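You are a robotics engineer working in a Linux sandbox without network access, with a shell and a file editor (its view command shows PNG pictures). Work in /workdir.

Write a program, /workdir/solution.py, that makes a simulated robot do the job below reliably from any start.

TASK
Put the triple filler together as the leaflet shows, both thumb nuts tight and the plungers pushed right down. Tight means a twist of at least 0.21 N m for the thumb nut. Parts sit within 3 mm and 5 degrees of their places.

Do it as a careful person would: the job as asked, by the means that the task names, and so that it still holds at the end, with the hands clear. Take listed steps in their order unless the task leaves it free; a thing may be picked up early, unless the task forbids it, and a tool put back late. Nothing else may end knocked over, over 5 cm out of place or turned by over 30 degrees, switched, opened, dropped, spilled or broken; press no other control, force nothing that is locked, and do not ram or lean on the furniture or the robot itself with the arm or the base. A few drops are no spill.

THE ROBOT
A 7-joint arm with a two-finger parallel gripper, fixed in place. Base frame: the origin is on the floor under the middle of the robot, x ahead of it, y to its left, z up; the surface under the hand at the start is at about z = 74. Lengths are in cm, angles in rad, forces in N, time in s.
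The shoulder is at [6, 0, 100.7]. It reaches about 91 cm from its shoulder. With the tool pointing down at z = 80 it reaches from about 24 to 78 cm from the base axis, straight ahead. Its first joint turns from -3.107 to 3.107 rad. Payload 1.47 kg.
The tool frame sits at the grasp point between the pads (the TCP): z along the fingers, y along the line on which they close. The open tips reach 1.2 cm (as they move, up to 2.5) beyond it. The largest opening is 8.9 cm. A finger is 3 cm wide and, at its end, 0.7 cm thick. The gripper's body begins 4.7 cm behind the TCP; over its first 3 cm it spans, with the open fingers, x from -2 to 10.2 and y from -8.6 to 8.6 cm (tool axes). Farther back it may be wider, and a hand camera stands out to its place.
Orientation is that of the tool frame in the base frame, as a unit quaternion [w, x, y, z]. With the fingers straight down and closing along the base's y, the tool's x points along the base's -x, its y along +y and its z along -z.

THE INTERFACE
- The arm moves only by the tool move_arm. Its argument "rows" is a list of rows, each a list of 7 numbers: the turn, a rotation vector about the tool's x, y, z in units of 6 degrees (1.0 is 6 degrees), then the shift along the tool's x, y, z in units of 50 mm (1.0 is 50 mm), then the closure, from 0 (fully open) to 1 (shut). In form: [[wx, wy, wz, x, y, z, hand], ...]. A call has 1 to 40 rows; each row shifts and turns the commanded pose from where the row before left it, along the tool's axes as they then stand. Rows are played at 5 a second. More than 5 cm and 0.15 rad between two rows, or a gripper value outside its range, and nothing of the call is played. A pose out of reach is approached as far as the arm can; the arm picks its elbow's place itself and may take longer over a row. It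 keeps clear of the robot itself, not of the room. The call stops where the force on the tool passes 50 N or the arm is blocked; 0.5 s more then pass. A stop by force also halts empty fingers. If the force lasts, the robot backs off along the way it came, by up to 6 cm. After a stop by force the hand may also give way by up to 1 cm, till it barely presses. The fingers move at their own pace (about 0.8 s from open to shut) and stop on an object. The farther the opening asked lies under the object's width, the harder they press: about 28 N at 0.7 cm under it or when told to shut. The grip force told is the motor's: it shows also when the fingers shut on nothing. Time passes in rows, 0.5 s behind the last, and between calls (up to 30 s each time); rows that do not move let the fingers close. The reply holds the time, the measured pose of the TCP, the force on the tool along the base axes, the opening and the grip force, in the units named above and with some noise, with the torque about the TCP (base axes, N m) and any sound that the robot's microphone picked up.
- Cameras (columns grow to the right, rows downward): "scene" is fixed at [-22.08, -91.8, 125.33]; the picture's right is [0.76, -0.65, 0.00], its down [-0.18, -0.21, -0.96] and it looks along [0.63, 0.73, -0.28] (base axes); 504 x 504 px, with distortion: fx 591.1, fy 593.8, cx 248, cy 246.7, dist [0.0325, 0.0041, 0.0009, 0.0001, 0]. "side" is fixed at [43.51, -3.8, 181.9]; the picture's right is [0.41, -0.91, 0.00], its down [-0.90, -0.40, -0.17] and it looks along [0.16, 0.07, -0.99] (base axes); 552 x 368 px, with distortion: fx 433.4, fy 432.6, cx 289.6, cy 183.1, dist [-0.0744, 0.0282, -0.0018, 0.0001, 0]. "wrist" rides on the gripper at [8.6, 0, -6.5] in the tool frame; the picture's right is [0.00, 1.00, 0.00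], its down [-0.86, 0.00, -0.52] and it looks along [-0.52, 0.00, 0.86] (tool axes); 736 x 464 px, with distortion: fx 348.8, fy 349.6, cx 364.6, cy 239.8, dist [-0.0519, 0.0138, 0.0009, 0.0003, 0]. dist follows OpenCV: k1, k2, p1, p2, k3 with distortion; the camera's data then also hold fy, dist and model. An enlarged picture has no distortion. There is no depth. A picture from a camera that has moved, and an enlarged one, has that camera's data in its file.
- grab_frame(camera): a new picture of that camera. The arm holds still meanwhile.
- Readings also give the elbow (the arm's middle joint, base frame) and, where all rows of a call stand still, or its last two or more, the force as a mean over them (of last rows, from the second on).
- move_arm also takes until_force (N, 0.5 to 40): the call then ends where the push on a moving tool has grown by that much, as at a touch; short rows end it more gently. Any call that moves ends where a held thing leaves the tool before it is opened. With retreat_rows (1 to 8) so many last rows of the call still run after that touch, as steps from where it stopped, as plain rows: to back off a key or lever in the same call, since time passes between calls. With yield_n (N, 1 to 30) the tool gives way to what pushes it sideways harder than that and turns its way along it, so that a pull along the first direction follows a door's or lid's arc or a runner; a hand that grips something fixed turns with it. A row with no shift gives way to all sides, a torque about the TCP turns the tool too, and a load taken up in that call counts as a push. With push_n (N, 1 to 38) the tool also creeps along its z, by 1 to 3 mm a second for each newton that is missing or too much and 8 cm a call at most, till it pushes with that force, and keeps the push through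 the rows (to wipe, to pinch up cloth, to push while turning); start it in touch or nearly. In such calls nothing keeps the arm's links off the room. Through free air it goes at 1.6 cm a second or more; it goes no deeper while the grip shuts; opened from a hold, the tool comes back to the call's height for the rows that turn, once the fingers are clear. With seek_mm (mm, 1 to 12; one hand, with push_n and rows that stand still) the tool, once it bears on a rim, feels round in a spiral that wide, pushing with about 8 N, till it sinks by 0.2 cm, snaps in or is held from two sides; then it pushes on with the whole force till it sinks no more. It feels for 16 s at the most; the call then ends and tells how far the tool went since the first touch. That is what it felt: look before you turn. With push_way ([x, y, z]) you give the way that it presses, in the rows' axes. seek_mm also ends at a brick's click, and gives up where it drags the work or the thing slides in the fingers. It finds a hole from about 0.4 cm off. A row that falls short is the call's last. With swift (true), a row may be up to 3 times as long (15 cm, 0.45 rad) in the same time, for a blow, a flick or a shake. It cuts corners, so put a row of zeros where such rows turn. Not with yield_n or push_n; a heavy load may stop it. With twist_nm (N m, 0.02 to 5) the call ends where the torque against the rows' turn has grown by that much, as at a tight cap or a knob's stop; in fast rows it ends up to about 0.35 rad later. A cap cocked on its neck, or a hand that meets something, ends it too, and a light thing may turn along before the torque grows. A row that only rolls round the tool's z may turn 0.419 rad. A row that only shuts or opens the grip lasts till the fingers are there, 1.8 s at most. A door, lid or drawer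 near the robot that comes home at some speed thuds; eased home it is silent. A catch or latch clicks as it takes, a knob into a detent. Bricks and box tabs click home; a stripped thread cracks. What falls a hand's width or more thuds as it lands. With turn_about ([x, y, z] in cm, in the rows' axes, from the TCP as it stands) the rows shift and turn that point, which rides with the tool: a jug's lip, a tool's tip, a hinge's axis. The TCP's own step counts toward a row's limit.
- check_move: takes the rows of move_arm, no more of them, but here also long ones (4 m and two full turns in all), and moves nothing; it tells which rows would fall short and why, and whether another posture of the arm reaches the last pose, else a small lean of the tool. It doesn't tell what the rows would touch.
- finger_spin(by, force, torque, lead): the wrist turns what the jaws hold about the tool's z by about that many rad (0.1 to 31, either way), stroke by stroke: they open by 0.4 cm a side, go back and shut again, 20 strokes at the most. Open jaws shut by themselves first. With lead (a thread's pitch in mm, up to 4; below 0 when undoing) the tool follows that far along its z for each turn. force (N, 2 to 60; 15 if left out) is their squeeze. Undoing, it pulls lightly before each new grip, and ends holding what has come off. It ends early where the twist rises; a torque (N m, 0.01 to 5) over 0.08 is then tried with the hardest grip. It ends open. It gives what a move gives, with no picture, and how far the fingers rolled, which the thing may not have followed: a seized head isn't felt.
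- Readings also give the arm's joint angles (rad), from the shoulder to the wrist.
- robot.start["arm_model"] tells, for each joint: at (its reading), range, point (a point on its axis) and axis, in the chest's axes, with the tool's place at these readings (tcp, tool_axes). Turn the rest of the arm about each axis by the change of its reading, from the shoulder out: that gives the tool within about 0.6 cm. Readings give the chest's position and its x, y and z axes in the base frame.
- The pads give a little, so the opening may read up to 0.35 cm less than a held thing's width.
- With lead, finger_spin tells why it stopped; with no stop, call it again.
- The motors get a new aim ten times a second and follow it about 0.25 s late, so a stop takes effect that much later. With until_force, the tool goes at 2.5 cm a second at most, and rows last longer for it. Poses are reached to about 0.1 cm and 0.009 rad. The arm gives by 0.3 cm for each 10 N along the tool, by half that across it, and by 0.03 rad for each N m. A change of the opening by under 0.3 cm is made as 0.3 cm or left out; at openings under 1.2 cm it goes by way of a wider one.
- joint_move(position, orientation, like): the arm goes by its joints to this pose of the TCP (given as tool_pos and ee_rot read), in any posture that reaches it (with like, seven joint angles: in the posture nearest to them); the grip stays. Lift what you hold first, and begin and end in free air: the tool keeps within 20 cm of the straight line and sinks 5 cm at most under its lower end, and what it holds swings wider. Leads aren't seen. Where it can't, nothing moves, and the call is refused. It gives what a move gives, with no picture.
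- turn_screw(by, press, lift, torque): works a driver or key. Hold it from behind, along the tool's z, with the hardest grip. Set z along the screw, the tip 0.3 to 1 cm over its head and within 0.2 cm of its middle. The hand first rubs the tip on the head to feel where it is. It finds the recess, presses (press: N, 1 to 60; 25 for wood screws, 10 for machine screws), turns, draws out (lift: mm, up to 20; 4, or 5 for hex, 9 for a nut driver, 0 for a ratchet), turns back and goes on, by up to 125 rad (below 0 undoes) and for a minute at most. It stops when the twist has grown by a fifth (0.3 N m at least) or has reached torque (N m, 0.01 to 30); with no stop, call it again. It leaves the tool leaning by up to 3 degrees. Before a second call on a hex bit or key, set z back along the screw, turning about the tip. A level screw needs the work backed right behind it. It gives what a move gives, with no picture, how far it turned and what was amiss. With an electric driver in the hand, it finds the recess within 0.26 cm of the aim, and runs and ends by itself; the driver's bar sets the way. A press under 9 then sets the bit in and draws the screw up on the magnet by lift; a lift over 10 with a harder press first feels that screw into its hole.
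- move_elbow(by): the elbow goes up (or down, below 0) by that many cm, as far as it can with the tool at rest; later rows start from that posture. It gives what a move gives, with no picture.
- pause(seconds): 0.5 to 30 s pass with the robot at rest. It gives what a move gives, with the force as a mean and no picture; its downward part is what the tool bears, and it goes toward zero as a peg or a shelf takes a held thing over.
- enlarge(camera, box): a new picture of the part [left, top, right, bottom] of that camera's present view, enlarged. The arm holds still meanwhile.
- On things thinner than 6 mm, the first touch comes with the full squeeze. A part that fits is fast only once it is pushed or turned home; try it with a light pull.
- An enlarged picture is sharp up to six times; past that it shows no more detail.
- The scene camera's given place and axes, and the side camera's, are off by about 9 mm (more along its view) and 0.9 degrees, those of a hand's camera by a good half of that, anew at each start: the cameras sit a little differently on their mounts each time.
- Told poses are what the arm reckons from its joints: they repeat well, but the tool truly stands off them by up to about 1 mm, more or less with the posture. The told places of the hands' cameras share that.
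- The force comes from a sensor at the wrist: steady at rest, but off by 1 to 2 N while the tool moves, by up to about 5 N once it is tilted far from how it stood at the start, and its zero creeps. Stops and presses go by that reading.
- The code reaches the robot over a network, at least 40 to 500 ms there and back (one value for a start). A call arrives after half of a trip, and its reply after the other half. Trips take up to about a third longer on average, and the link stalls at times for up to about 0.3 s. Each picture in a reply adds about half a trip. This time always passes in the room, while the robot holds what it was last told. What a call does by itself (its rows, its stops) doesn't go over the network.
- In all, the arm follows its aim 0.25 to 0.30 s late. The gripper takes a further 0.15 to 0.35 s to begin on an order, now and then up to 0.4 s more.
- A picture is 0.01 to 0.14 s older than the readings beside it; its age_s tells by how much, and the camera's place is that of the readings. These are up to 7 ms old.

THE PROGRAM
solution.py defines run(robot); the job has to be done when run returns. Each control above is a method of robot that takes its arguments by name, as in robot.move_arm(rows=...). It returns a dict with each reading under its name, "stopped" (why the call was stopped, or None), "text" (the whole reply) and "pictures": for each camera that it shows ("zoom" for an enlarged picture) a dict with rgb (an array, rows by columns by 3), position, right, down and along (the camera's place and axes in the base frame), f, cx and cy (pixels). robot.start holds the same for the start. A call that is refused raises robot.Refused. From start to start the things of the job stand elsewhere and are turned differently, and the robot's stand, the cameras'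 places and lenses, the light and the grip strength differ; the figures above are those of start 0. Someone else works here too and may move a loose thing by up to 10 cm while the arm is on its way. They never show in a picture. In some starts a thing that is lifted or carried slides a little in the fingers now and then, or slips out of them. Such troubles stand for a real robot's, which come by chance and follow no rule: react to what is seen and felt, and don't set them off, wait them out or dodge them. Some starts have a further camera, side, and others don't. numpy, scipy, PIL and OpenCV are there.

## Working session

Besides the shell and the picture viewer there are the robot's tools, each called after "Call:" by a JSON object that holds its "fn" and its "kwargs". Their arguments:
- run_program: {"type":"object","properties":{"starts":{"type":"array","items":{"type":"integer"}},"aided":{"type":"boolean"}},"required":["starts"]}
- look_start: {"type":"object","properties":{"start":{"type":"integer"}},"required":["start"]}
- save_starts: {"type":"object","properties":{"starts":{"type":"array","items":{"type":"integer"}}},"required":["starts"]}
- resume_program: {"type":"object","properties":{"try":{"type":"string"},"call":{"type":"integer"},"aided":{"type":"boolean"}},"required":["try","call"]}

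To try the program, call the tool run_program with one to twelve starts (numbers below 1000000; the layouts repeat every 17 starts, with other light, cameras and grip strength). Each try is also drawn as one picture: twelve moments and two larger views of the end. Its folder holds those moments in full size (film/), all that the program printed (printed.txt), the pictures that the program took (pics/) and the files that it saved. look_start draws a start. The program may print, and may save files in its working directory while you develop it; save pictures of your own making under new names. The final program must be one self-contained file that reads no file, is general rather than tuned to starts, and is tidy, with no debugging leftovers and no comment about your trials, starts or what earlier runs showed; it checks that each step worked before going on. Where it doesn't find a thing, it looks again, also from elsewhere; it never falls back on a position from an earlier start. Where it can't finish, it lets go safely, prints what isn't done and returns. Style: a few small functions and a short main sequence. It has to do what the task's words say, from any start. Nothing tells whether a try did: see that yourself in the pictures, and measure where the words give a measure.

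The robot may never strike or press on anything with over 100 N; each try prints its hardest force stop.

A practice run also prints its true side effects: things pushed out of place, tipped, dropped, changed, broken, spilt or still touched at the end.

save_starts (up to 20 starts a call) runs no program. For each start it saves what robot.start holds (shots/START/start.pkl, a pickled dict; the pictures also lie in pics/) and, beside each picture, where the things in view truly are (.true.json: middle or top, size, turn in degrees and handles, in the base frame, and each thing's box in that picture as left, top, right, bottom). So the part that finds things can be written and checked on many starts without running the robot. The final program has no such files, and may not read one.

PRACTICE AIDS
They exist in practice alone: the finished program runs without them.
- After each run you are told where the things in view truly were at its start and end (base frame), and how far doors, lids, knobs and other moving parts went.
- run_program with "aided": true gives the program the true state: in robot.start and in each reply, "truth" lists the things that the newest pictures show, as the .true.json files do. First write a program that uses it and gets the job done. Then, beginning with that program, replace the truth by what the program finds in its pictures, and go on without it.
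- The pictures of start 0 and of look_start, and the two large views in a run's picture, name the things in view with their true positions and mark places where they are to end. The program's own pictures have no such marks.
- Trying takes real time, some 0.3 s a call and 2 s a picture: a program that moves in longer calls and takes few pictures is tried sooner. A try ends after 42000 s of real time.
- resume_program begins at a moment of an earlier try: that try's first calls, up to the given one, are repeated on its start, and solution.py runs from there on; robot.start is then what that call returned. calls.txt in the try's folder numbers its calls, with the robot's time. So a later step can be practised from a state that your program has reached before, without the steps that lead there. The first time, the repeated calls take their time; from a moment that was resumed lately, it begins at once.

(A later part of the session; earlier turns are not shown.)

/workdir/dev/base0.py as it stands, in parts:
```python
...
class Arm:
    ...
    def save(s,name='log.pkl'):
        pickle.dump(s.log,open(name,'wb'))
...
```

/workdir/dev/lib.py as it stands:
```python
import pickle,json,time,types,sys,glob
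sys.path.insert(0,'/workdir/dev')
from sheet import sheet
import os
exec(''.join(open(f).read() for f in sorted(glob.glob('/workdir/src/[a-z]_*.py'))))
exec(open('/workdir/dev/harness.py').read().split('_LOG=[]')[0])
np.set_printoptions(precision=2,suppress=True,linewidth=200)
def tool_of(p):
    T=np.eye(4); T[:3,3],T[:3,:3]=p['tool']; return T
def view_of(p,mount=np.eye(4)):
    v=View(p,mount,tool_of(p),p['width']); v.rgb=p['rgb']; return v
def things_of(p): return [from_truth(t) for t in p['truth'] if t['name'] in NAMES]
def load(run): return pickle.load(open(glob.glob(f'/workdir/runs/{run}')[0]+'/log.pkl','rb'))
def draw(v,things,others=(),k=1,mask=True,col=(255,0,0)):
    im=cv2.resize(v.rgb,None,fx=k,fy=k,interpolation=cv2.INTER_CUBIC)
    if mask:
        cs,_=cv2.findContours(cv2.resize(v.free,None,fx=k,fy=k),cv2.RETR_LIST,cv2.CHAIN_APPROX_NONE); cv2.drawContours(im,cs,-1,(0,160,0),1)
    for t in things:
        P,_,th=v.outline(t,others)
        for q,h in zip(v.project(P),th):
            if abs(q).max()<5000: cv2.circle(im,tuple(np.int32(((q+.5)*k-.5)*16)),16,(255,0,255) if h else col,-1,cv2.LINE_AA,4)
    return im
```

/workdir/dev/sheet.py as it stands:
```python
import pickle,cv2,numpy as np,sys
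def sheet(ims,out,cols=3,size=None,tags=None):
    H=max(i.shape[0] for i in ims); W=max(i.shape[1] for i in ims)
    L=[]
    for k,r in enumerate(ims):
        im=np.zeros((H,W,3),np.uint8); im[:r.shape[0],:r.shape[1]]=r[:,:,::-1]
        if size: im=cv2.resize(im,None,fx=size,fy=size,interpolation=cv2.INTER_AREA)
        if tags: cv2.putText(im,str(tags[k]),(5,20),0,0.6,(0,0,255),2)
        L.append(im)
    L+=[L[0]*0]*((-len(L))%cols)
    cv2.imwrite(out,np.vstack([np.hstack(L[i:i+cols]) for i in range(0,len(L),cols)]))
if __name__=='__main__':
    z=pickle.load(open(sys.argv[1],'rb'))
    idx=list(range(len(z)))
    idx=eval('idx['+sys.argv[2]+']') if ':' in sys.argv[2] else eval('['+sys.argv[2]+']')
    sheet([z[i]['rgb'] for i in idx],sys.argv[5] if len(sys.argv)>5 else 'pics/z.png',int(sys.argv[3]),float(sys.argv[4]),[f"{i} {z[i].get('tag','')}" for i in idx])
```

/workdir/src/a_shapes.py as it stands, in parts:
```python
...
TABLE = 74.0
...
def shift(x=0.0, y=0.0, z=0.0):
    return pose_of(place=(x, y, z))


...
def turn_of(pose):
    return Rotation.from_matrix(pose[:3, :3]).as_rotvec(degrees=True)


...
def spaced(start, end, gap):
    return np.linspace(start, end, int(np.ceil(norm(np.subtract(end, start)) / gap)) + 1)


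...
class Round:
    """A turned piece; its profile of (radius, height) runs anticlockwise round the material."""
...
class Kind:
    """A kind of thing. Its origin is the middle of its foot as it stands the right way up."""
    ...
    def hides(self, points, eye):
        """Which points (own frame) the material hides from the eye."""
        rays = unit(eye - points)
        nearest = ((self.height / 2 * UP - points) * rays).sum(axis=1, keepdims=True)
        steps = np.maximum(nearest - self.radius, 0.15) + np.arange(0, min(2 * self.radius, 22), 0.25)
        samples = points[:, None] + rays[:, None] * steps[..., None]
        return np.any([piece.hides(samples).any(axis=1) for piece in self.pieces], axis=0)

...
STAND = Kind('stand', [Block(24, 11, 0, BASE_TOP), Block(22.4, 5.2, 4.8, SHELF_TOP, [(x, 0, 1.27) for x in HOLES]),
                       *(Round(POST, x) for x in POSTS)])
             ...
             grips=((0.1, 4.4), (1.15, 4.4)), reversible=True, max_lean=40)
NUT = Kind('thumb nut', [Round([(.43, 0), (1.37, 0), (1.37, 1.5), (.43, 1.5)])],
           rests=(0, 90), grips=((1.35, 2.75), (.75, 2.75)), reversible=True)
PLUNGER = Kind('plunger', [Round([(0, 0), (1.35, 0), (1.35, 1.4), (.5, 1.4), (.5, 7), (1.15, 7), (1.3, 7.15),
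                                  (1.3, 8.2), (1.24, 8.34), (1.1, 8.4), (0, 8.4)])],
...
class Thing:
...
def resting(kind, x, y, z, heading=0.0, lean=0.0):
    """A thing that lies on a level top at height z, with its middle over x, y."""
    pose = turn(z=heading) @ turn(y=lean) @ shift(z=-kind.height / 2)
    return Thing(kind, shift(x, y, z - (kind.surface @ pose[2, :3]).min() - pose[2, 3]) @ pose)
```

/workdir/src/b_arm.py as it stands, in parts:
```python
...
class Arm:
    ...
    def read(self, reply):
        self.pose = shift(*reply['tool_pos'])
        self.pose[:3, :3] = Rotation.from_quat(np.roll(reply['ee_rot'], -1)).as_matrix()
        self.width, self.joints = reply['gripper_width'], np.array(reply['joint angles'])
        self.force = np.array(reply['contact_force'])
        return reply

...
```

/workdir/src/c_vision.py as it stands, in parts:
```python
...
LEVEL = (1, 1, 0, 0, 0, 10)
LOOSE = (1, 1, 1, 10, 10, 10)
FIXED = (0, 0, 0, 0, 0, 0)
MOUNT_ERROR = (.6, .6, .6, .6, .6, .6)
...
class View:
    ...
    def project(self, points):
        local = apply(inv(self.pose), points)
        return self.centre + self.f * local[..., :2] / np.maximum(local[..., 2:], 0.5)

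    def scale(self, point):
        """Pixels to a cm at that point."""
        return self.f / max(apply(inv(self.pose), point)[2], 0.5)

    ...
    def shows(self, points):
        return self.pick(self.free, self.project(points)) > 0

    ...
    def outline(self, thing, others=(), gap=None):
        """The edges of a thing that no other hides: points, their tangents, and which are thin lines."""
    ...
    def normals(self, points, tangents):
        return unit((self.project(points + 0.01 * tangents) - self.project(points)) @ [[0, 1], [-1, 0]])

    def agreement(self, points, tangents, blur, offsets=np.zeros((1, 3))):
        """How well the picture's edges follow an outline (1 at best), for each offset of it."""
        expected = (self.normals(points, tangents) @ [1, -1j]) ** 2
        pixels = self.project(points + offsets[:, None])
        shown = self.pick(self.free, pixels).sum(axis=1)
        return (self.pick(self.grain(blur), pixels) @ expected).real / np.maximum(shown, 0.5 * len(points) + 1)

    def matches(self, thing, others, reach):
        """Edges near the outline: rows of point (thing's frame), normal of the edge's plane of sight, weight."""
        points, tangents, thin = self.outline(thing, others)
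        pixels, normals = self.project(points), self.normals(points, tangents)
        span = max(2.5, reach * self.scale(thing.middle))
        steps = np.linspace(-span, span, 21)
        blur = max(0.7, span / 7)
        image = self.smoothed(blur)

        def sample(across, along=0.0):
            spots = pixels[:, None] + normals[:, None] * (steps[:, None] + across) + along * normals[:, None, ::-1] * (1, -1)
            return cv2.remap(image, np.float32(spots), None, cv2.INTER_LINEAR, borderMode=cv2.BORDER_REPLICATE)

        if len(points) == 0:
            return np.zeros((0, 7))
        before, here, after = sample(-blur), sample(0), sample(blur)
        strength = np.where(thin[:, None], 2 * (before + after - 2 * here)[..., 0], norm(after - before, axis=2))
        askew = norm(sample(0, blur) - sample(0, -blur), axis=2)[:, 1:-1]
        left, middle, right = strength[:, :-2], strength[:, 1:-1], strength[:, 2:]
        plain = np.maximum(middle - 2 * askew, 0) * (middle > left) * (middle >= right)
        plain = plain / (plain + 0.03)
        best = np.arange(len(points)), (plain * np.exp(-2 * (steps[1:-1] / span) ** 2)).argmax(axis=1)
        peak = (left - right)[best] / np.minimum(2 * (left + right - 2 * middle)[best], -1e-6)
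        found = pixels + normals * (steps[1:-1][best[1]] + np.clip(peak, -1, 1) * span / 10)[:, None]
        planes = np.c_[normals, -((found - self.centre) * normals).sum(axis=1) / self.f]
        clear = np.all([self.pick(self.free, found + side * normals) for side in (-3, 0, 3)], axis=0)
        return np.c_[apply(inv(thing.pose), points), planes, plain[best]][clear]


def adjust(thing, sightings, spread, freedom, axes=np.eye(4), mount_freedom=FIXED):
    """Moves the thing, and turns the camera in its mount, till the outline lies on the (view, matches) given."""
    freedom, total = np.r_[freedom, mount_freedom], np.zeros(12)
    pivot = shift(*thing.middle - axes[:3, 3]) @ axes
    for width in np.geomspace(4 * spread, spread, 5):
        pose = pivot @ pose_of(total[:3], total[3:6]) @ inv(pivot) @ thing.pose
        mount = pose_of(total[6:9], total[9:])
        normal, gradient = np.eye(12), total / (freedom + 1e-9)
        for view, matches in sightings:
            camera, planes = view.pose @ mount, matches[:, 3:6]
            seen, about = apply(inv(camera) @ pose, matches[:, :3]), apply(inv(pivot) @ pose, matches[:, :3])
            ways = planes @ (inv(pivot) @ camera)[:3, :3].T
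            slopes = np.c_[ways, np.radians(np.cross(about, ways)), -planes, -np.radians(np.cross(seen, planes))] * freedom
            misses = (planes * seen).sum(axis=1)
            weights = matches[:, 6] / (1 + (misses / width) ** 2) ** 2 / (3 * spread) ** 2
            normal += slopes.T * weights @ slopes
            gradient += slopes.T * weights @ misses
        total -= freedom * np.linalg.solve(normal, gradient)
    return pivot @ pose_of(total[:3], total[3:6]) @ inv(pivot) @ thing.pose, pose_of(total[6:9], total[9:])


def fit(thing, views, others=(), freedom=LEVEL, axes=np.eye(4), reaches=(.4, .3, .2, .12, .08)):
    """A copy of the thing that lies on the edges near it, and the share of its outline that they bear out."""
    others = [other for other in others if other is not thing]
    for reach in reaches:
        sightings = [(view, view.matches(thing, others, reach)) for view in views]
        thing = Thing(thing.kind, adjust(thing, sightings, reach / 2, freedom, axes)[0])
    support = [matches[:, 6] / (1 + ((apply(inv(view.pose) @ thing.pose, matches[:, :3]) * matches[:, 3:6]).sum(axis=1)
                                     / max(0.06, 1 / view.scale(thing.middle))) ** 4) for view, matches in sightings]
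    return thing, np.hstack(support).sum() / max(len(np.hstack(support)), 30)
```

View /workdir/pics/z.png

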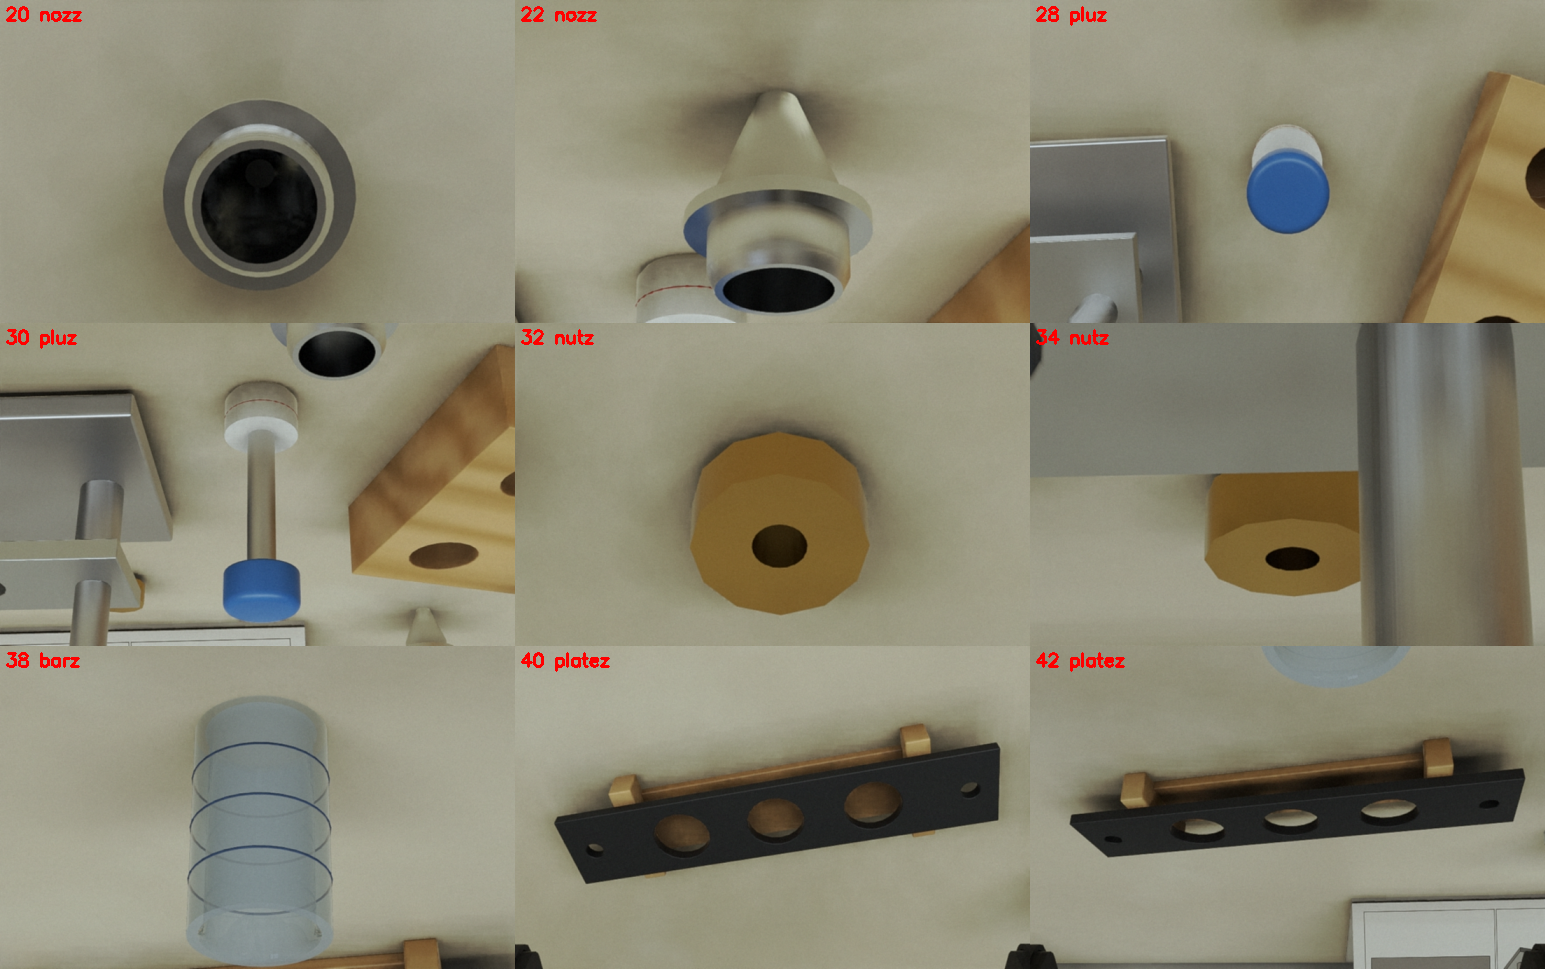

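Call:
{"fn": "run_program", "kwargs": {"starts": [2,6,9,10,12,13,14,16], "aided": true}}

```text
start 2: the program ran to its end; ended at 32 s after 25 calls; force stops 0; side effects: none; picture: runs/009_start2/film.png
truly, at the start (base frame, cm): filler stand middle [64.5, 3.8, 81.1], turned -90.0 degrees; filler nozzle middle [81.5, 39.2, 76.0], turned 4.0 degrees; filler barrel middle [76.9, -8.0, 77.0], turned 138.0 degrees; filler plunger middle [61.1, 44.4, 78.2], turned 119.0 degrees; filler nozzle middle [49.3, 5.4, 76.0], turned 29.0 degrees; filler barrel middle [54.3, -1.5, 77.0], turned -38.0 degrees; filler plunger middle [58.3, 30.7, 78.8], turned -88.0 degrees; filler nozzle middle [48.5, 13.0, 76.0], turned -130.0 degrees; filler barrel middle [44.3, -16.0, 77.0], turned 46.0 degrees; filler plunger middle [58.5, 24.7, 78.8], turned -88.0 degrees; clamp plate middle [69.6, -23.6, 75.9], turned -97.0 degrees; thumb nut middle [72.8, 18.9, 74.7], turned -95.0 degrees; thumb nut middle [74.0, 6.3, 74.7], turned 163.0 degrees; filler rack middle [54.8, 30.6, 75.7], turned -88.0 degrees
truly, at the end (base frame, cm): filler stand middle [64.5, 3.8, 81.1], turned -90.0 degrees; filler nozzle middle [81.5, 39.2, 76.0], turned 4.0 degrees; filler barrel middle [76.9, -8.0, 77.0], turned 138.0 degrees; filler plunger middle [61.1, 44.4, 78.2], turned 119.0 degrees; filler nozzle middle [49.3, 5.4, 76.0], turned 29.0 degrees; filler barrel middle [54.3, -1.5, 77.0], turned -38.0 degrees; filler plunger middle [58.3, 30.7, 78.8], turned -88.0 degrees; filler nozzle middle [48.5, 13.0, 76.0], turned -130.0 degrees; filler barrel middle [44.3, -16.0, 77.0], turned 46.0 degrees; filler plunger middle [58.5, 24.7, 78.8], turned -88.0 degrees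; clamp plate middle [69.6, -23.6, 75.9], turned -97.0 degrees; thumb nut middle [72.8, 18.9, 74.7], turned -95.0 degrees; thumb nut middle [74.0, 6.3, 74.7], turned 163.0 degrees; filler rack middle [54.8, 30.6, 75.7], turned -88.0 degrees
cpu 0 s, 12 pics, 25 lines

start 6: the program ran to its end; ended at 29 s after 25 calls; force stops 0; side effects: none; picture: runs/009_start6/film.png
truly, at the start (base frame, cm): filler stand middle [63.8, -0.2, 81.1], turned -88.0 degrees; filler nozzle middle [52.2, 35.4, 76.0], turned -97.0 degrees; filler barrel middle [51.2, -7.5, 77.0], turned 148.0 degrees; filler plunger middle [59.3, 40.8, 78.2], turned -119.0 degrees; filler nozzle middle [81.8, 25.8, 76.0], turned -116.0 degrees; filler barrel middle [51.4, -27.0, 77.0], turned 39.0 degrees; filler plunger middle [67.8, 29.6, 78.8], turned -108.0 degrees; filler nozzle middle [50.6, 18.3, 76.0], turned -72.0 degrees; filler barrel middle [73.9, -10.8, 77.0], turned 139.0 degrees; filler plunger middle [58.9, 16.2, 78.2], turned 106.0 degrees; clamp plate middle [68.5, -28.1, 75.9], turned -79.0 degrees; thumb nut middle [76.4, 8.3, 74.7], turned 31.0 degrees; thumb nut middle [74.8, 2.3, 74.7], turned 136.0 degrees
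truly, at the end (base frame, cm): filler stand middle [63.8, -0.2, 81.1], turned -88.0 degrees; filler nozzle middle [52.2, 35.4, 76.0], turned -97.0 degrees; filler barrel middle [51.2, -7.5, 77.0], turned 148.0 degrees; filler plunger middle [59.3, 40.8, 78.2], turned -119.0 degrees; filler nozzle middle [81.8, 25.8, 76.0], turned -116.0 degrees; filler barrel middle [51.4, -27.0, 77.0], turned 39.0 degrees; filler plunger middle [67.8, 29.6, 78.8], turned -108.0 degrees; filler nozzle middle [50.6, 18.3, 76.0], turned -72.0 degrees; filler barrel middle [73.9, -10.8, 77.0], turned 139.0 degrees; filler plunger middle [58.9, 16.2, 78.2], turned 106.0 degrees; clamp plate middle [68.5, -28.1, 75.9], turned -79.0 degrees; thumb nut middle [76.4, 8.3, 74.7], turned 31.0 degrees; thumb nut middle [74.8, 2.3, 74.7], turned 136.0 degrees
cpu 0 s, 12 pics, 25 lines

start 9: the program ran to its end; ended at 31 s after 25 calls; force stops 0; side effects: none; picture: runs/009_start9/film.png
truly, at the start (base frame, cm): filler stand middle [56.7, -14.7, 81.1], turned -76.0 degrees; filler nozzle middle [50.5, 15.7, 76.0], turned 11.0 degrees; filler barrel middle [78.9, -34.7, 77.0], turned -115.0 degrees; filler plunger middle [65.7, 29.0, 78.2], turned -73.0 degrees; filler nozzle middle [47.7, 29.0, 76.0], turned -95.0 degrees; filler barrel middle [45.1, -32.5, 77.0], turned 0.0 degrees; filler plunger middle [75.1, 13.0, 78.8], turned -114.0 degrees; filler nozzle middle [58.9, 21.8, 76.0], turned -90.0 degrees; filler barrel middle [56.7, -34.2, 77.0], turned 96.0 degrees; filler plunger middle [72.7, 7.5, 78.8], turned -114.0 degrees; clamp plate middle [67.8, -41.5, 75.9], turned -93.0 degrees; thumb nut middle [70.8, -1.7, 74.7], turned 156.0 degrees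; thumb nut middle [70.0, -25.9, 74.7], turned 169.0 degrees; filler rack middle [71.9, 14.4, 75.7], turned -114.0 degrees
truly, at the end (base frame, cm): filler stand middle [56.7, -14.7, 81.1], turned -76.0 degrees; filler nozzle middle [50.5, 15.7, 76.0], turned 11.0 degrees; filler barrel middle [78.9, -34.7, 77.0], turned -115.0 degrees; filler plunger middle [65.7, 29.0, 78.2], turned -73.0 degrees; filler nozzle middle [47.7, 29.0, 76.0], turned -95.0 degrees; filler barrel middle [45.1, -32.5, 77.0], turned 0.0 degrees; filler plunger middle [75.1, 13.0, 78.8], turned -114.0 degrees; filler nozzle middle [58.9, 21.8, 76.0], turned -90.0 degrees; filler barrel middle [56.7, -34.2, 77.0], turned 96.0 degrees; filler plunger middle [72.7, 7.5, 78.8], turned -114.0 degrees; clamp plate middle [67.8, -41.5, 75.9], turned -93.0 degrees; thumb nut middle [70.8, -1.7, 74.7], turned 156.0 degrees; thumb nut middle [70.0, -25.9, 74.7], turned 169.0 degrees; filler rack middle [71.9, 14.4, 75.7], turned -114.0 degrees
cpu 0 s, 12 pics, 25 lines

start 10: the program ran to its end; ended at 30 s after 25 calls; force stops 0; side effects: none; picture: runs/009_start10/film.png
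truly, at the start (base frame, cm): filler stand middle [52.0, -6.7, 81.1], turned 140.0 degrees; filler nozzle middle [69.8, 6.3, 76.0], turned 156.0 degrees; filler barrel middle [79.2, -27.8, 77.0], turned -13.0 degrees; filler plunger middle [63.5, 35.3, 78.2], turned -162.0 degrees; filler nozzle middle [77.1, 37.6, 76.0], turned 164.0 degrees; filler barrel middle [61.3, -37.7, 77.0], turned -64.0 degrees; filler plunger middle [64.6, 21.0, 78.8], turned -101.0 degrees; filler nozzle middle [82.9, 23.4, 76.0], turned 158.0 degrees; filler barrel middle [48.5, -29.5, 77.0], turned 178.0 degrees; filler plunger middle [63.5, 15.1, 78.8], turned -101.0 degrees; clamp plate middle [71.7, -23.8, 75.9], turned -91.0 degrees; thumb nut middle [74.1, 12.5, 74.7], turned 99.0 degrees; thumb nut middle [73.3, -2.2, 74.7], turned -18.0 degrees; filler rack middle [61.2, 21.7, 75.7], turned -101.0 degrees
truly, at the end (base frame, cm): filler stand middle [52.0, -6.7, 81.1], turned 140.0 degrees; filler nozzle middle [69.8, 6.3, 76.0], turned 156.0 degrees; filler barrel middle [79.2, -27.8, 77.0], turned -13.0 degrees; filler plunger middle [63.5, 35.3, 78.2], turned -162.0 degrees; filler nozzle middle [77.1, 37.6, 76.0], turned 164.0 degrees; filler barrel middle [61.3, -37.7, 77.0], turned -64.0 degrees; filler plunger middle [64.6, 21.0, 78.8], turned -101.0 degrees; filler nozzle middle [82.9, 23.4, 76.0], turned 158.0 degrees; filler barrel middle [48.5, -29.5, 77.0], turned 178.0 degrees; filler plunger middle [63.5, 15.1, 78.8], turned -101.0 degrees; clamp plate middle [71.7, -23.8, 75.9], turned -91.0 degrees; thumb nut middle [74.1, 12.5, 74.7], turned 99.0 degrees; thumb nut middle [73.3, -2.2, 74.7], turned -18.0 degrees; filler rack middle [61.2, 21.7, 75.7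], turned -101.0 degrees
cpu 0 s, 12 pics, 25 lines

start 12: the program ran to its end; ended at 29 s after 25 calls; force stops 0; side effects: none; picture: runs/009_start12/film.png
truly, at the start (base frame, cm): filler stand middle [63.5, -5.0, 81.1], turned -90.0 degrees; filler nozzle middle [52.3, 30.5, 76.0], turned -166.0 degrees; filler barrel middle [45.6, -33.1, 77.0], turned -110.0 degrees; filler plunger middle [44.5, 25.5, 78.2], turned -119.0 degrees; filler nozzle middle [52.5, 3.2, 76.0], turned -113.0 degrees; filler barrel middle [52.6, -42.1, 77.0], turned -175.0 degrees; filler plunger middle [44.0, 10.5, 78.2], turned -138.0 degrees; filler nozzle middle [79.4, 15.2, 76.0], turned -92.0 degrees; filler barrel middle [80.0, -13.3, 77.0], turned 27.0 degrees; filler plunger middle [54.2, 14.0, 78.2], turned -174.0 degrees; clamp plate middle [71.2, -30.9, 75.9], turned -89.0 degrees; thumb nut middle [76.3, -3.9, 74.7], turned 124.0 degrees; thumb nut middle [73.7, -15.1, 74.7], turned 59.0 degrees; filler rack middle [66.5, 22.0, 75.7], turned -90.0 degrees
truly, at the end (base frame, cm): filler stand middle [63.5, -5.0, 81.1], turned -90.0 degrees; filler nozzle middle [52.3, 30.5, 76.0], turned -166.0 degrees; filler barrel middle [45.6, -33.1, 77.0], turned -110.0 degrees; filler plunger middle [44.5, 25.5, 78.2], turned -119.0 degrees; filler nozzle middle [52.5, 3.2, 76.0], turned -113.0 degrees; filler barrel middle [52.6, -42.1, 77.0], turned -175.0 degrees; filler plunger middle [44.0, 10.5, 78.2], turned -138.0 degrees; filler nozzle middle [79.4, 15.2, 76.0], turned -92.0 degrees; filler barrel middle [80.0, -13.3, 77.0], turned 27.0 degrees; filler plunger middle [54.2, 14.0, 78.2], turned -174.0 degrees; clamp plate middle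 [71.2, -30.9, 75.9], turned -89.0 degrees; thumb nut middle [76.3, -3.9, 74.7], turned 124.0 degrees; thumb nut middle [73.7, -15.1, 74.7], turned 59.0 degrees; filler rack middle [66.5, 22.0, 75.7], turned -90.0 degrees
cpu 0 s, 12 pics, 25 lines

start 13: the program ran to its end; ended at 28 s after 25 calls; force stops 0; side effects: none; picture: runs/009_start13/film.png
truly, at the start (base frame, cm): filler stand middle [57.6, -2.0, 81.1], turned 166.0 degrees; filler nozzle middle [55.6, 13.6, 76.0], turned 164.0 degrees; filler barrel middle [51.4, -30.8, 77.0], turned 49.0 degrees; filler plunger middle [44.7, 11.5, 78.2], turned -61.0 degrees; filler nozzle middle [57.2, 31.0, 76.0], turned -122.0 degrees; filler barrel middle [54.2, -21.9, 77.0], turned -103.0 degrees; filler plunger middle [72.2, 18.8, 78.8], turned -85.0 degrees; filler nozzle middle [85.8, 17.3, 76.0], turned 110.0 degrees; filler barrel middle [57.3, -42.9, 77.0], turned -38.0 degrees; filler plunger middle [72.7, 12.9, 78.8], turned -85.0 degrees; clamp plate middle [71.5, -34.2, 75.9], turned -67.0 degrees; thumb nut middle [77.6, 2.4, 74.7], turned 20.0 degrees; thumb nut middle [69.8, -19.9, 74.7], turned -98.0 degrees; plate rest middle [71.5, -34.2, 74.8], turned -67.0 degrees
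truly, at the end (base frame, cm): filler stand middle [57.6, -2.0, 81.1], turned 166.0 degrees; filler nozzle middle [55.6, 13.6, 76.0], turned 164.0 degrees; filler barrel middle [51.4, -30.8, 77.0], turned 49.0 degrees; filler plunger middle [44.7, 11.5, 78.2], turned -61.0 degrees; filler nozzle middle [57.2, 31.0, 76.0], turned -122.0 degrees; filler barrel middle [54.2, -21.9, 77.0], turned -103.0 degrees; filler plunger middle [72.2, 18.8, 78.8], turned -85.0 degrees; filler nozzle middle [85.8, 17.3, 76.0], turned 110.0 degrees; filler barrel middle [57.3, -42.9, 77.0], turned -38.0 degrees; filler plunger middle [72.7, 12.9, 78.8], turned -85.0 degrees; clamp plate middle [71.5, -34.2, 75.9], turned -67.0 degrees; thumb nut middle [77.6, 2.4, 74.7], turned 20.0 degrees; thumb nut middle [69.8, -19.9, 74.7], turned -98.0 degrees; filler rack middle [68.7, 18.5, 75.7], turned -85.0 degrees
cpu 0 s, 12 pics, 25 lines

start 14: the program ran to its end; ended at 35 s after 25 calls; force stops 0; side effects: none; picture: runs/009_start14/film.png
truly, at the start (base frame, cm): filler stand middle [54.5, -6.7, 81.1], turned -145.0 degrees; filler nozzle middle [85.9, 21.8, 76.0], turned -108.0 degrees; filler barrel middle [83.6, -38.1, 77.0], turned -146.0 degrees; filler plunger middle [68.7, 30.9, 78.2], turned 92.0 degrees; filler nozzle middle [46.0, 26.6, 76.0], turned 41.0 degrees; filler barrel middle [51.5, -44.0, 77.0], turned -63.0 degrees; filler plunger middle [70.0, 23.1, 78.8], turned 150.0 degrees; filler nozzle middle [44.6, 11.5, 76.0], turned 0.0 degrees; filler barrel middle [58.4, -49.8, 77.0], turned -30.0 degrees; filler plunger middle [73.0, 2.3, 78.2], turned 89.0 degrees; clamp plate middle [72.5, -35.5, 75.9], turned -92.0 degrees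; thumb nut middle [72.9, -6.4, 74.7], turned -68.0 degrees; thumb nut middle [72.2, -19.9, 74.7], turned -118.0 degrees
truly, at the end (base frame, cm): filler stand middle [54.5, -6.7, 81.1], turned -145.0 degrees; filler nozzle middle [85.9, 21.8, 76.0], turned -108.0 degrees; filler barrel middle [83.6, -38.1, 77.0], turned -146.0 degrees; filler plunger middle [68.7, 30.9, 78.2], turned 92.0 degrees; filler nozzle middle [46.0, 26.6, 76.0], turned 41.0 degrees; filler barrel middle [51.5, -44.0, 77.0], turned -63.0 degrees; filler plunger middle [70.0, 23.1, 78.8], turned 150.0 degrees; filler nozzle middle [44.6, 11.5, 76.0], turned 0.0 degrees; filler barrel middle [58.4, -49.8, 77.0], turned -30.0 degrees; filler plunger middle [73.0, 2.3, 78.2], turned 89.0 degrees; clamp plate middle [72.5, -35.5, 75.9], turned -92.0 degrees; thumb nut middle [72.9, -6.4, 74.7], turned -68.0 degrees; thumb nut middle [72.2, -19.9, 74.7], turned -118.0 degrees; filler rack middle [66.5, 17.0, 75.7], turned -90.0 degrees
cpu 0 s, 12 pics, 25 lines

start 16: the program ran to its end; ended at 32 s after 25 calls; force stops 0; side effects: none; picture: runs/009_start16/film.png
truly, at the start (base frame, cm): filler stand middle [49.2, -3.4, 81.1], turned 71.0 degrees; filler nozzle middle [56.8, 42.1, 76.0], turned -153.0 degrees; filler barrel middle [64.5, -14.5, 77.0], turned 125.0 degrees; filler plunger middle [54.0, 31.0, 78.2], turned 134.0 degrees; filler nozzle middle [79.0, 8.6, 76.0], turned -130.0 degrees; filler barrel middle [64.0, 5.9, 77.0], turned 84.0 degrees; filler plunger middle [55.4, 24.7, 78.2], turned 125.0 degrees; filler nozzle middle [66.5, -0.8, 76.0], turned 20.0 degrees; filler barrel middle [80.2, -25.4, 77.0], turned -159.0 degrees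; filler plunger middle [75.8, 15.6, 78.2], turned -23.0 degrees; clamp plate middle [72.0, -27.3, 75.9], turned -84.0 degrees; thumb nut middle [77.6, 1.7, 74.7], turned -60.0 degrees; thumb nut middle [72.2, -8.1, 74.7], turned -53.0 degrees
truly, at the end (base frame, cm): filler stand middle [49.2, -3.4, 81.1], turned 71.0 degrees; filler nozzle middle [56.8, 42.1, 76.0], turned -153.0 degrees; filler barrel middle [64.5, -14.5, 77.0], turned 125.0 degrees; filler plunger middle [54.0, 31.0, 78.2], turned 134.0 degrees; filler nozzle middle [79.0, 8.6, 76.0], turned -130.0 degrees; filler barrel middle [64.0, 5.9, 77.0], turned 84.0 degrees; filler plunger middle [55.4, 24.7, 78.2], turned 125.0 degrees; filler nozzle middle [66.5, -0.8, 76.0], turned 20.0 degrees; filler barrel middle [80.2, -25.4, 77.0], turned -159.0 degrees; filler plunger middle [75.8, 15.6, 78.2], turned -23.0 degrees; clamp plate middle [72.0, -27.3, 75.9], turned -84.0 degrees; thumb nut middle [77.6, 1.7, 74.7], turned -60.0 degrees; thumb nut middle [72.2, -8.1, 74.7], turned -53.0 degrees; filler rack middle [66.5, 27.0, 75.7], turned -90.0 degrees
cpu 0 s, 12 pics, 25 lines
```

```bash
cd /workdir && python3 - <<'EOF'
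import sys; sys.path.insert(0,'dev')
from lib import *
ims=[]
for s in (2,6,9,10,12,13,14,16):
    L=load(f'009_start{s}')
    for p in L[6:]:
        v=view_of(p)
        for t in things_of(p):
            q=v.project(t.middle); c=np.array(v.rgb.shape[1::-1])/2
            if t.kind is NUT and norm(q-c)<30: ims.append(cv2.resize(cv2.getRectSubPix(v.rgb,(330,260),tuple(map(float,q))),None,fx=1,fy=1))
sheet(ims,'pics/z.png',4)
EOF
```

```text
(no output)
```

View /workdir/pics/z.png

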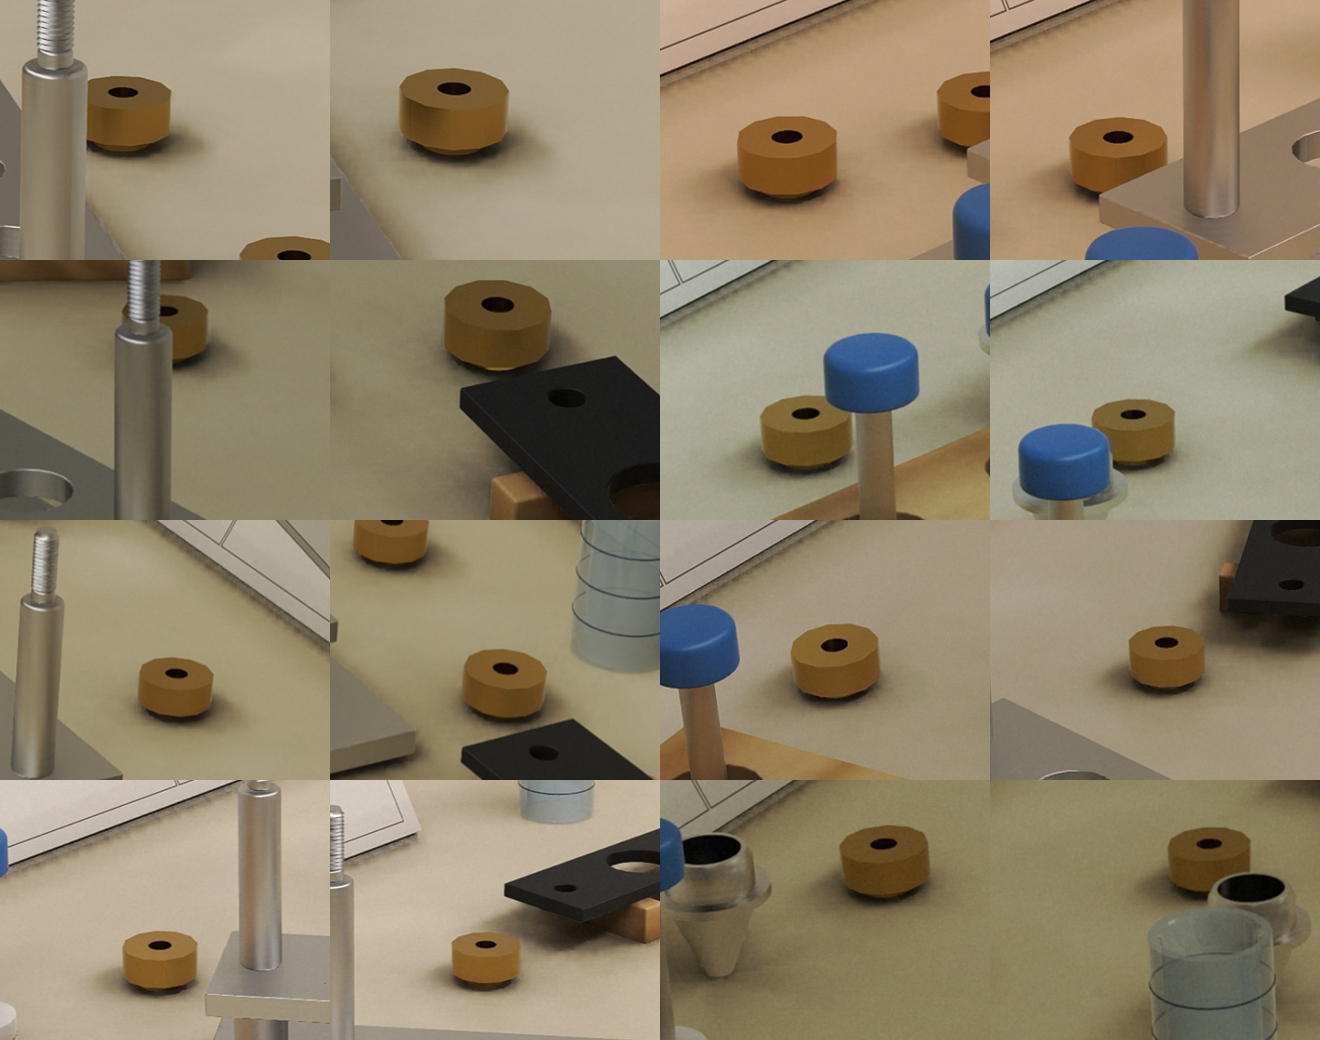

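```bash
cd /workdir && python3 - <<'EOF'
import sys; sys.path.insert(0,'dev')
s=open('src/a_shapes.py').read()
s=s.replace("""        samples = points[:, None] + rays[:, None] * steps[..., None]
""","""        samples = points[:, None] + rays[:, None] * np.minimum(steps, norm(eye - points, axis=1)[:, None])[..., None]
""")
s=s.replace("""NUT = Kind('thumb nut', [Round([(.43, 0), (1.37, 0), (1.37, 1.5), (.43, 1.5)])],
           rests=(0, 90), grips=((1.35, 2.75), (.75, 2.75)), reversible=True)""","""NUT = Kind('thumb nut', [Round([(.43, 0), (1.05, 0), (1.05, .4), (1.37, .4), (1.37, 1.5), (.43, 1.5)])],
           rests=(0, 90, 180), grips=((1.35, 2.75), (.75, 2.75)))""")
s=s.replace("Round([(0, 0), (1.35, 0), (1.35, 1.4)","Round([(0, 0), (1.15, 0), (1.35, .3), (1.35, 1.4)")
open('src/a_shapes.py','w').write(s)
from lib import *
L=load('008_start1')
for p in L[:3]+L[15:17]:
    v=view_of(p); C=inv(tool_of(p))@v.told; print(C[:3,3],turn_of(C),v.f,v.centre,v.rgb.shape)
EOF
python3 dev/sheet.py runs/009_start14/log.pkl 0:6 2 1
```

```text
[ 8.57  0.02 -6.45] [-24.53 -24.46  87.62] 330.2 [364.9 238.9] (461, 736, 3)
[ 8.54  0.04 -6.43] [-24.64 -24.37  87.68] 618.8 [366.9  54.3] (461, 736, 3)
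[ 8.5   0.02 -6.43] [-24.6  -24.37  87.68] 559.5 [366.6  91.8] (461, 736, 3)
[ 8.53 -0.   -6.42] [-24.48 -24.19  87.65] 649.3 [368.5 123.2] (461, 736, 3)
[ 8.5   0.02 -6.37] [-24.58 -24.55  87.65] 601.9 [369.4 209.2] (461, 736, 3)
```

View /workdir/pics/z.png

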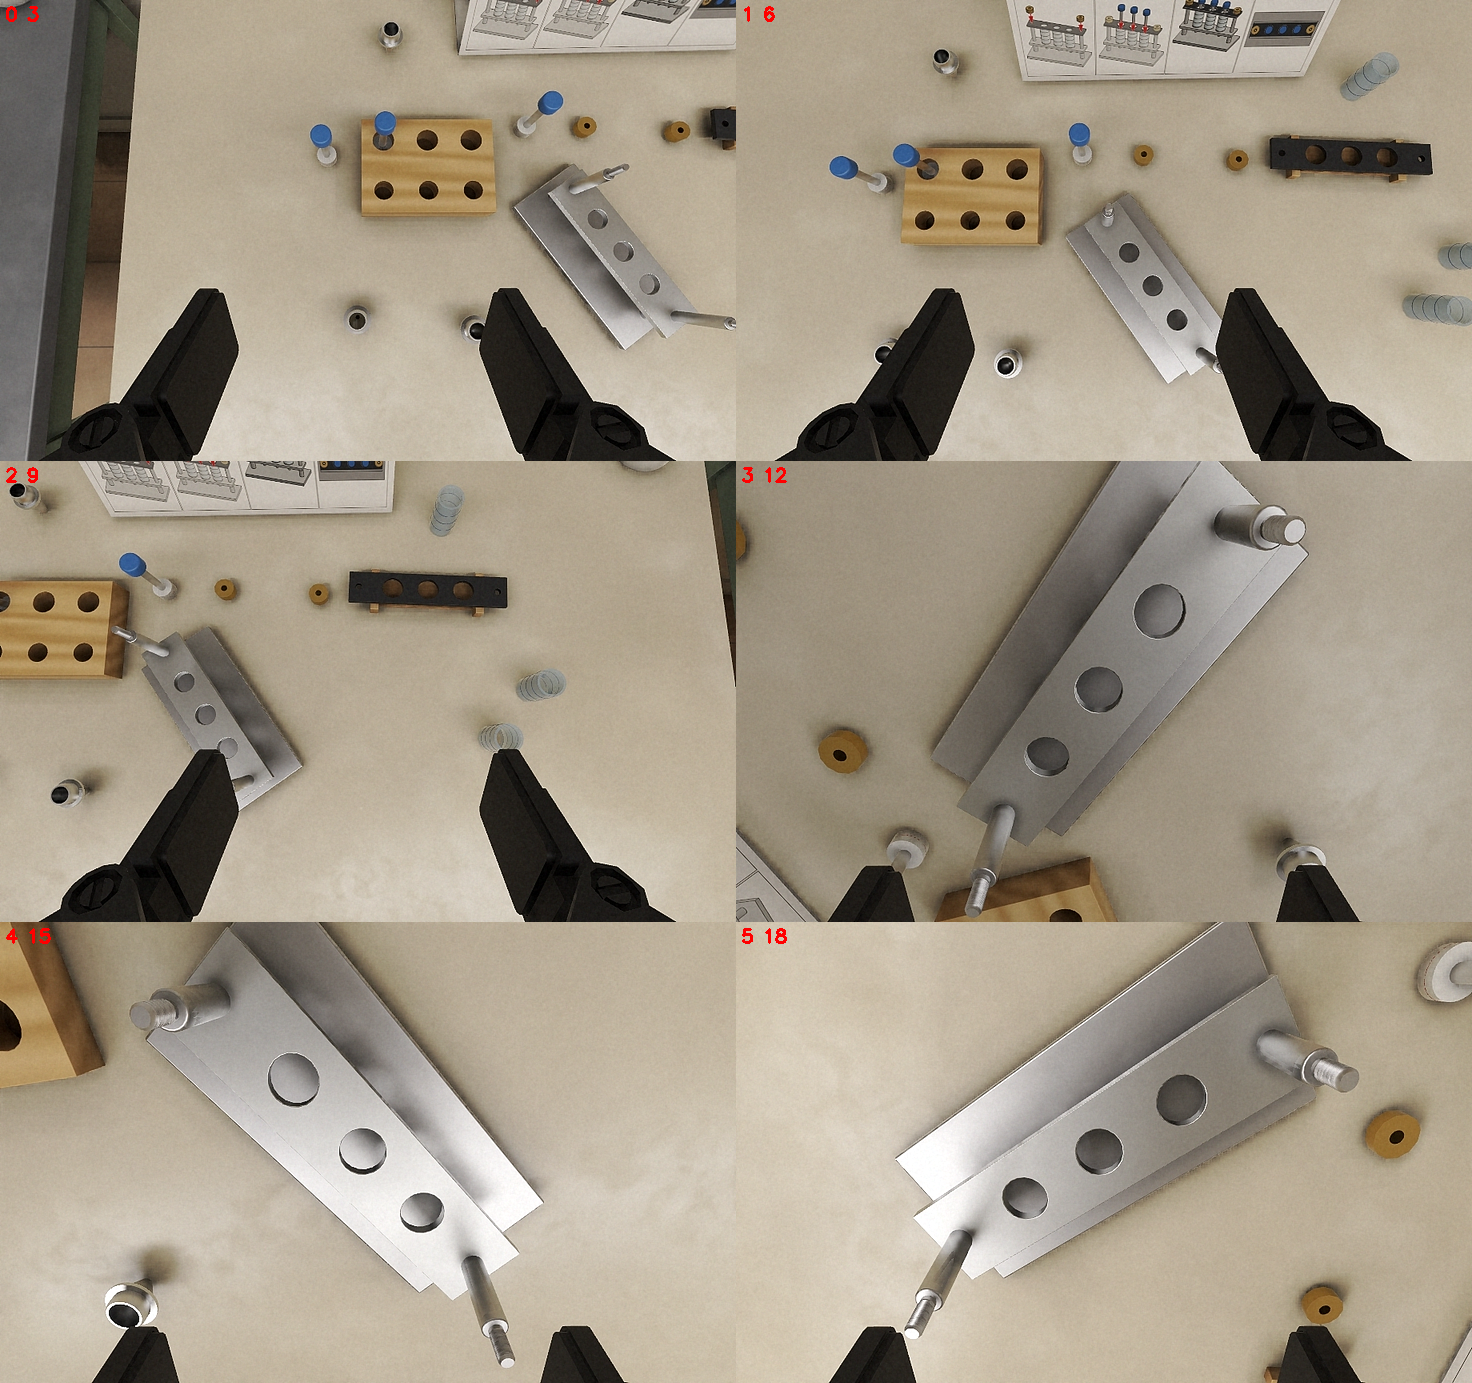

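```bash
cd /workdir && python3 - <<'EOF'
s=open('src/c_vision.py').read()
a=s.index("    def agreement("); b=s.index("    def matches(")
s=s[:a]+'''    def agreement(self, thing, offsets, tolerance, others=()):
        """For each offset of the thing: the outline's points that edges bear out, and those in sight, as shares."""
        points, tangents, _ = self.outline(thing, others, np.sqrt(thing.kind.radius) / 3)
        expected = np.complex64(self.normals(points, tangents) @ [1, -1j]) ** 2
        lens = np.array([[self.f, 0, self.centre[0] + 0.5], [0, self.f, self.centre[1] + 0.5], [0, 0, 1]]) @ self.pose[:3, :3].T
        u, v, depth = np.float32(lens @ (points - self.pose[:3, 3]).T)[:, None] + np.float32(lens @ offsets.T)[..., None]
        rows, columns = self.free.shape
        index = np.clip(v / depth, 0, rows - 1).astype(int) * columns + np.clip(u / depth, 0, columns - 1).astype(int)
        grain = self.grain(1.5 ** max(0, round(np.log(tolerance * self.scale(thing.middle) / 1.5) / np.log(1.5))))
        return np.array([(grain.take(index) @ expected).real, self.free.take(index).sum(axis=1)]) / max(len(points), 1)

'''+s[b:]
s+='''def grid(*ranges):
    return np.stack(np.meshgrid(*ranges), axis=-1).reshape(-1, len(ranges))


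def best_offset(thing, views, offsets, tolerance, others=()):
    """The thing shifted by the offset that agrees best with the views: (agreement, thing)."""
    views = [view for view in views if view.shows(thing.middle + offsets).any()] or views[:1]
    borne_out, in_sight = sum(view.agreement(thing, offsets, tolerance, others) for view in views)
    scores = borne_out / np.maximum(in_sight + 0.1, 0.8)
    return scores.max(), Thing(thing.kind, shift(*offsets[scores.argmax()]) @ thing.pose)


def scan(kind, views, spots, tolerance, leans=(0,), headings=None):
    """The likeliest ways for a thing to lie on the spots, the best first: (agreement, thing)."""
    found = []
    patches = np.unique(spots // (tolerance * 24, tolerance * 24, 0.1), axis=0, return_inverse=True)[1]
    for patch, lean in product(range(patches.max() + 1 if len(spots) else 0), leans):
        here = spots[patches == patch]
        all_round = np.arange(0, 360 if kind.is_round and not kind.reversible else 180, 100 * tolerance / kind.radius)
        for heading in headings or ([0] if kind.is_round and lean % 180 == 0 else all_round):
            thing = resting(kind, *here.mean(axis=0), heading, lean)
            found.append(best_offset(thing, views, here - here.mean(axis=0), tolerance))
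    return sorted(found, key=lambda pair: -pair[0])


def calibrate(stand, views):
    """Finds how the camera truly sits on its mount from views of the stand: (the stand's pose, mount)."""
    sightings = []
    for view in views:
        around = grid(spaced(-2.4, 2.4, 0.2), spaced(-2.4, 2.4, 0.2), (-1, 0, 1))
        seen, support = fit(best_offset(stand, [view], around, 0.25)[1], [view], freedom=LOOSE)
        if support > 0.4 and view.shows(seen.surface).mean() > 0.6:
            sightings.append((view, view.matches(seen, (), 0.08)))
    return adjust(stand, sightings, np.geomspace(3, 0.06, 10), LEVEL, mount_freedom=MOUNT_ERROR)


'''
s=s.replace("def adjust(thing, sightings, spread, freedom","def adjust(thing, sightings, spreads, freedom").replace("for width in np.geomspace(4 * spread, spread, 5):","for spread in spreads:").replace("(misses / width) ** 2) ** 2 / (3 * spread) ** 2","(misses / spread) ** 2) ** 2 / (2 * spreads[-1]) ** 2").replace("sightings, reach / 2, freedom","sightings, np.geomspace(2 * reach, reach / 2, 4), freedom")
open('src/c_vision.py','w').write(s)
EOF
cat > dev/t5.py <<'EOF'
from lib import *
for s in (2,6,9,10,12,13,14,16):
    L=load(f'009_start{s}'); T={(t.kind,tuple(t.middle)):t for p in L[:3] for t in things_of(p)}.values(); S=[t for t in T if t.kind is STAND][0]
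    V=[view_of(p) for p in L[:6]]; t0=time.time()
    F=scan(STAND,V[:3],grid(np.arange(36,84,.7),np.arange(-40,40,.7),[TABLE]),.7)
    far=[a for a,t in F if norm(t.middle-S.middle)>3][0]
    st,q=fit(F[0][1],V[:3],reaches=(1,.7,.5,.3)); t1=time.time()
    pose,M=calibrate(st,V)
    for v in V: v.pose=v.told@M
    print(s,'%.1f %.1fs %.2f/%.2f'%(t1-t0,time.time()-t1,F[0][0],far),'mount',M[:3,3],turn_of(M),'err',pose[:3,3]-S.pose[:3,3],((turn_of(pose@inv(S.pose))[2]+90)%180-90).round(2),np.array([fit(Thing(STAND,pose),[v],freedom=FIXED,reaches=(.08,))[1] for v in V]))
    np.save(f'/workdir/dev/mount{s}.npy',np.array([M,pose]))
EOF
python3 dev/t5.py
```

```text
2 15.4 0.9s 0.58/0.35 mount [ 0.08  0.52 -1.02] [-0.11 -0.02  0.07] err [-0.03  0.1   0.  ] 0.22 [0.56 0.63 0.53 0.62 0.59 0.66]
6 14.7 0.8s 0.51/0.30 mount [-0.03 -0.22 -1.19] [ 0.45 -0.01  0.09] err [-0.08 -0.03  0.  ] 0.09 [0.56 0.64 0.53 0.65 0.57 0.64]
9 14.0 0.9s 0.59/0.38 mount [ 0.14 -0.53 -0.13] [ 0.03 -0.35 -0.36] err [0.04 0.07 0.  ] -0.2 [0.66 0.71 0.65 0.67 0.69 0.72]
10 16.0 1.1s 0.56/0.34 mount [ 0.06  0.16 -0.32] [-0.06 -0.08 -0.02] err [0.03 0.09 0.  ] 0.47 [0.62 0.64 0.6  0.62 0.65 0.69]
12 16.6 1.0s 0.62/0.36 mount [ 0.2   0.01 -0.27] [-0.12  0.15 -0.09] err [-0.07 -0.06  0.  ] -0.03 [0.59 0.68 0.6  0.69 0.62 0.7 ]
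13 16.1 0.9s 0.54/0.32 mount [0.07 0.06 0.48] [-0.31 -0.24  0.22] err [ 0.03 -0.03  0.  ] 0.46 [0.61 0.69 0.59 0.66 0.69 0.68]
14 15.1 1.0s 0.54/0.34 mount [ 0.15  0.53 -0.74] [-0.1   0.37 -0.03] err [-0.    0.01  0.  ] 0.14 [0.62 0.64 0.53 0.66 0.66 0.63]
16 15.6 0.9s 0.51/0.33 mount [-0.41 -0.4   0.5 ] [-0.37 -0.38  0.41] err [-0.06 -0.04  0.  ] -0.46 [0.53 0.65 0.57 0.72 0.63 0.62]
```

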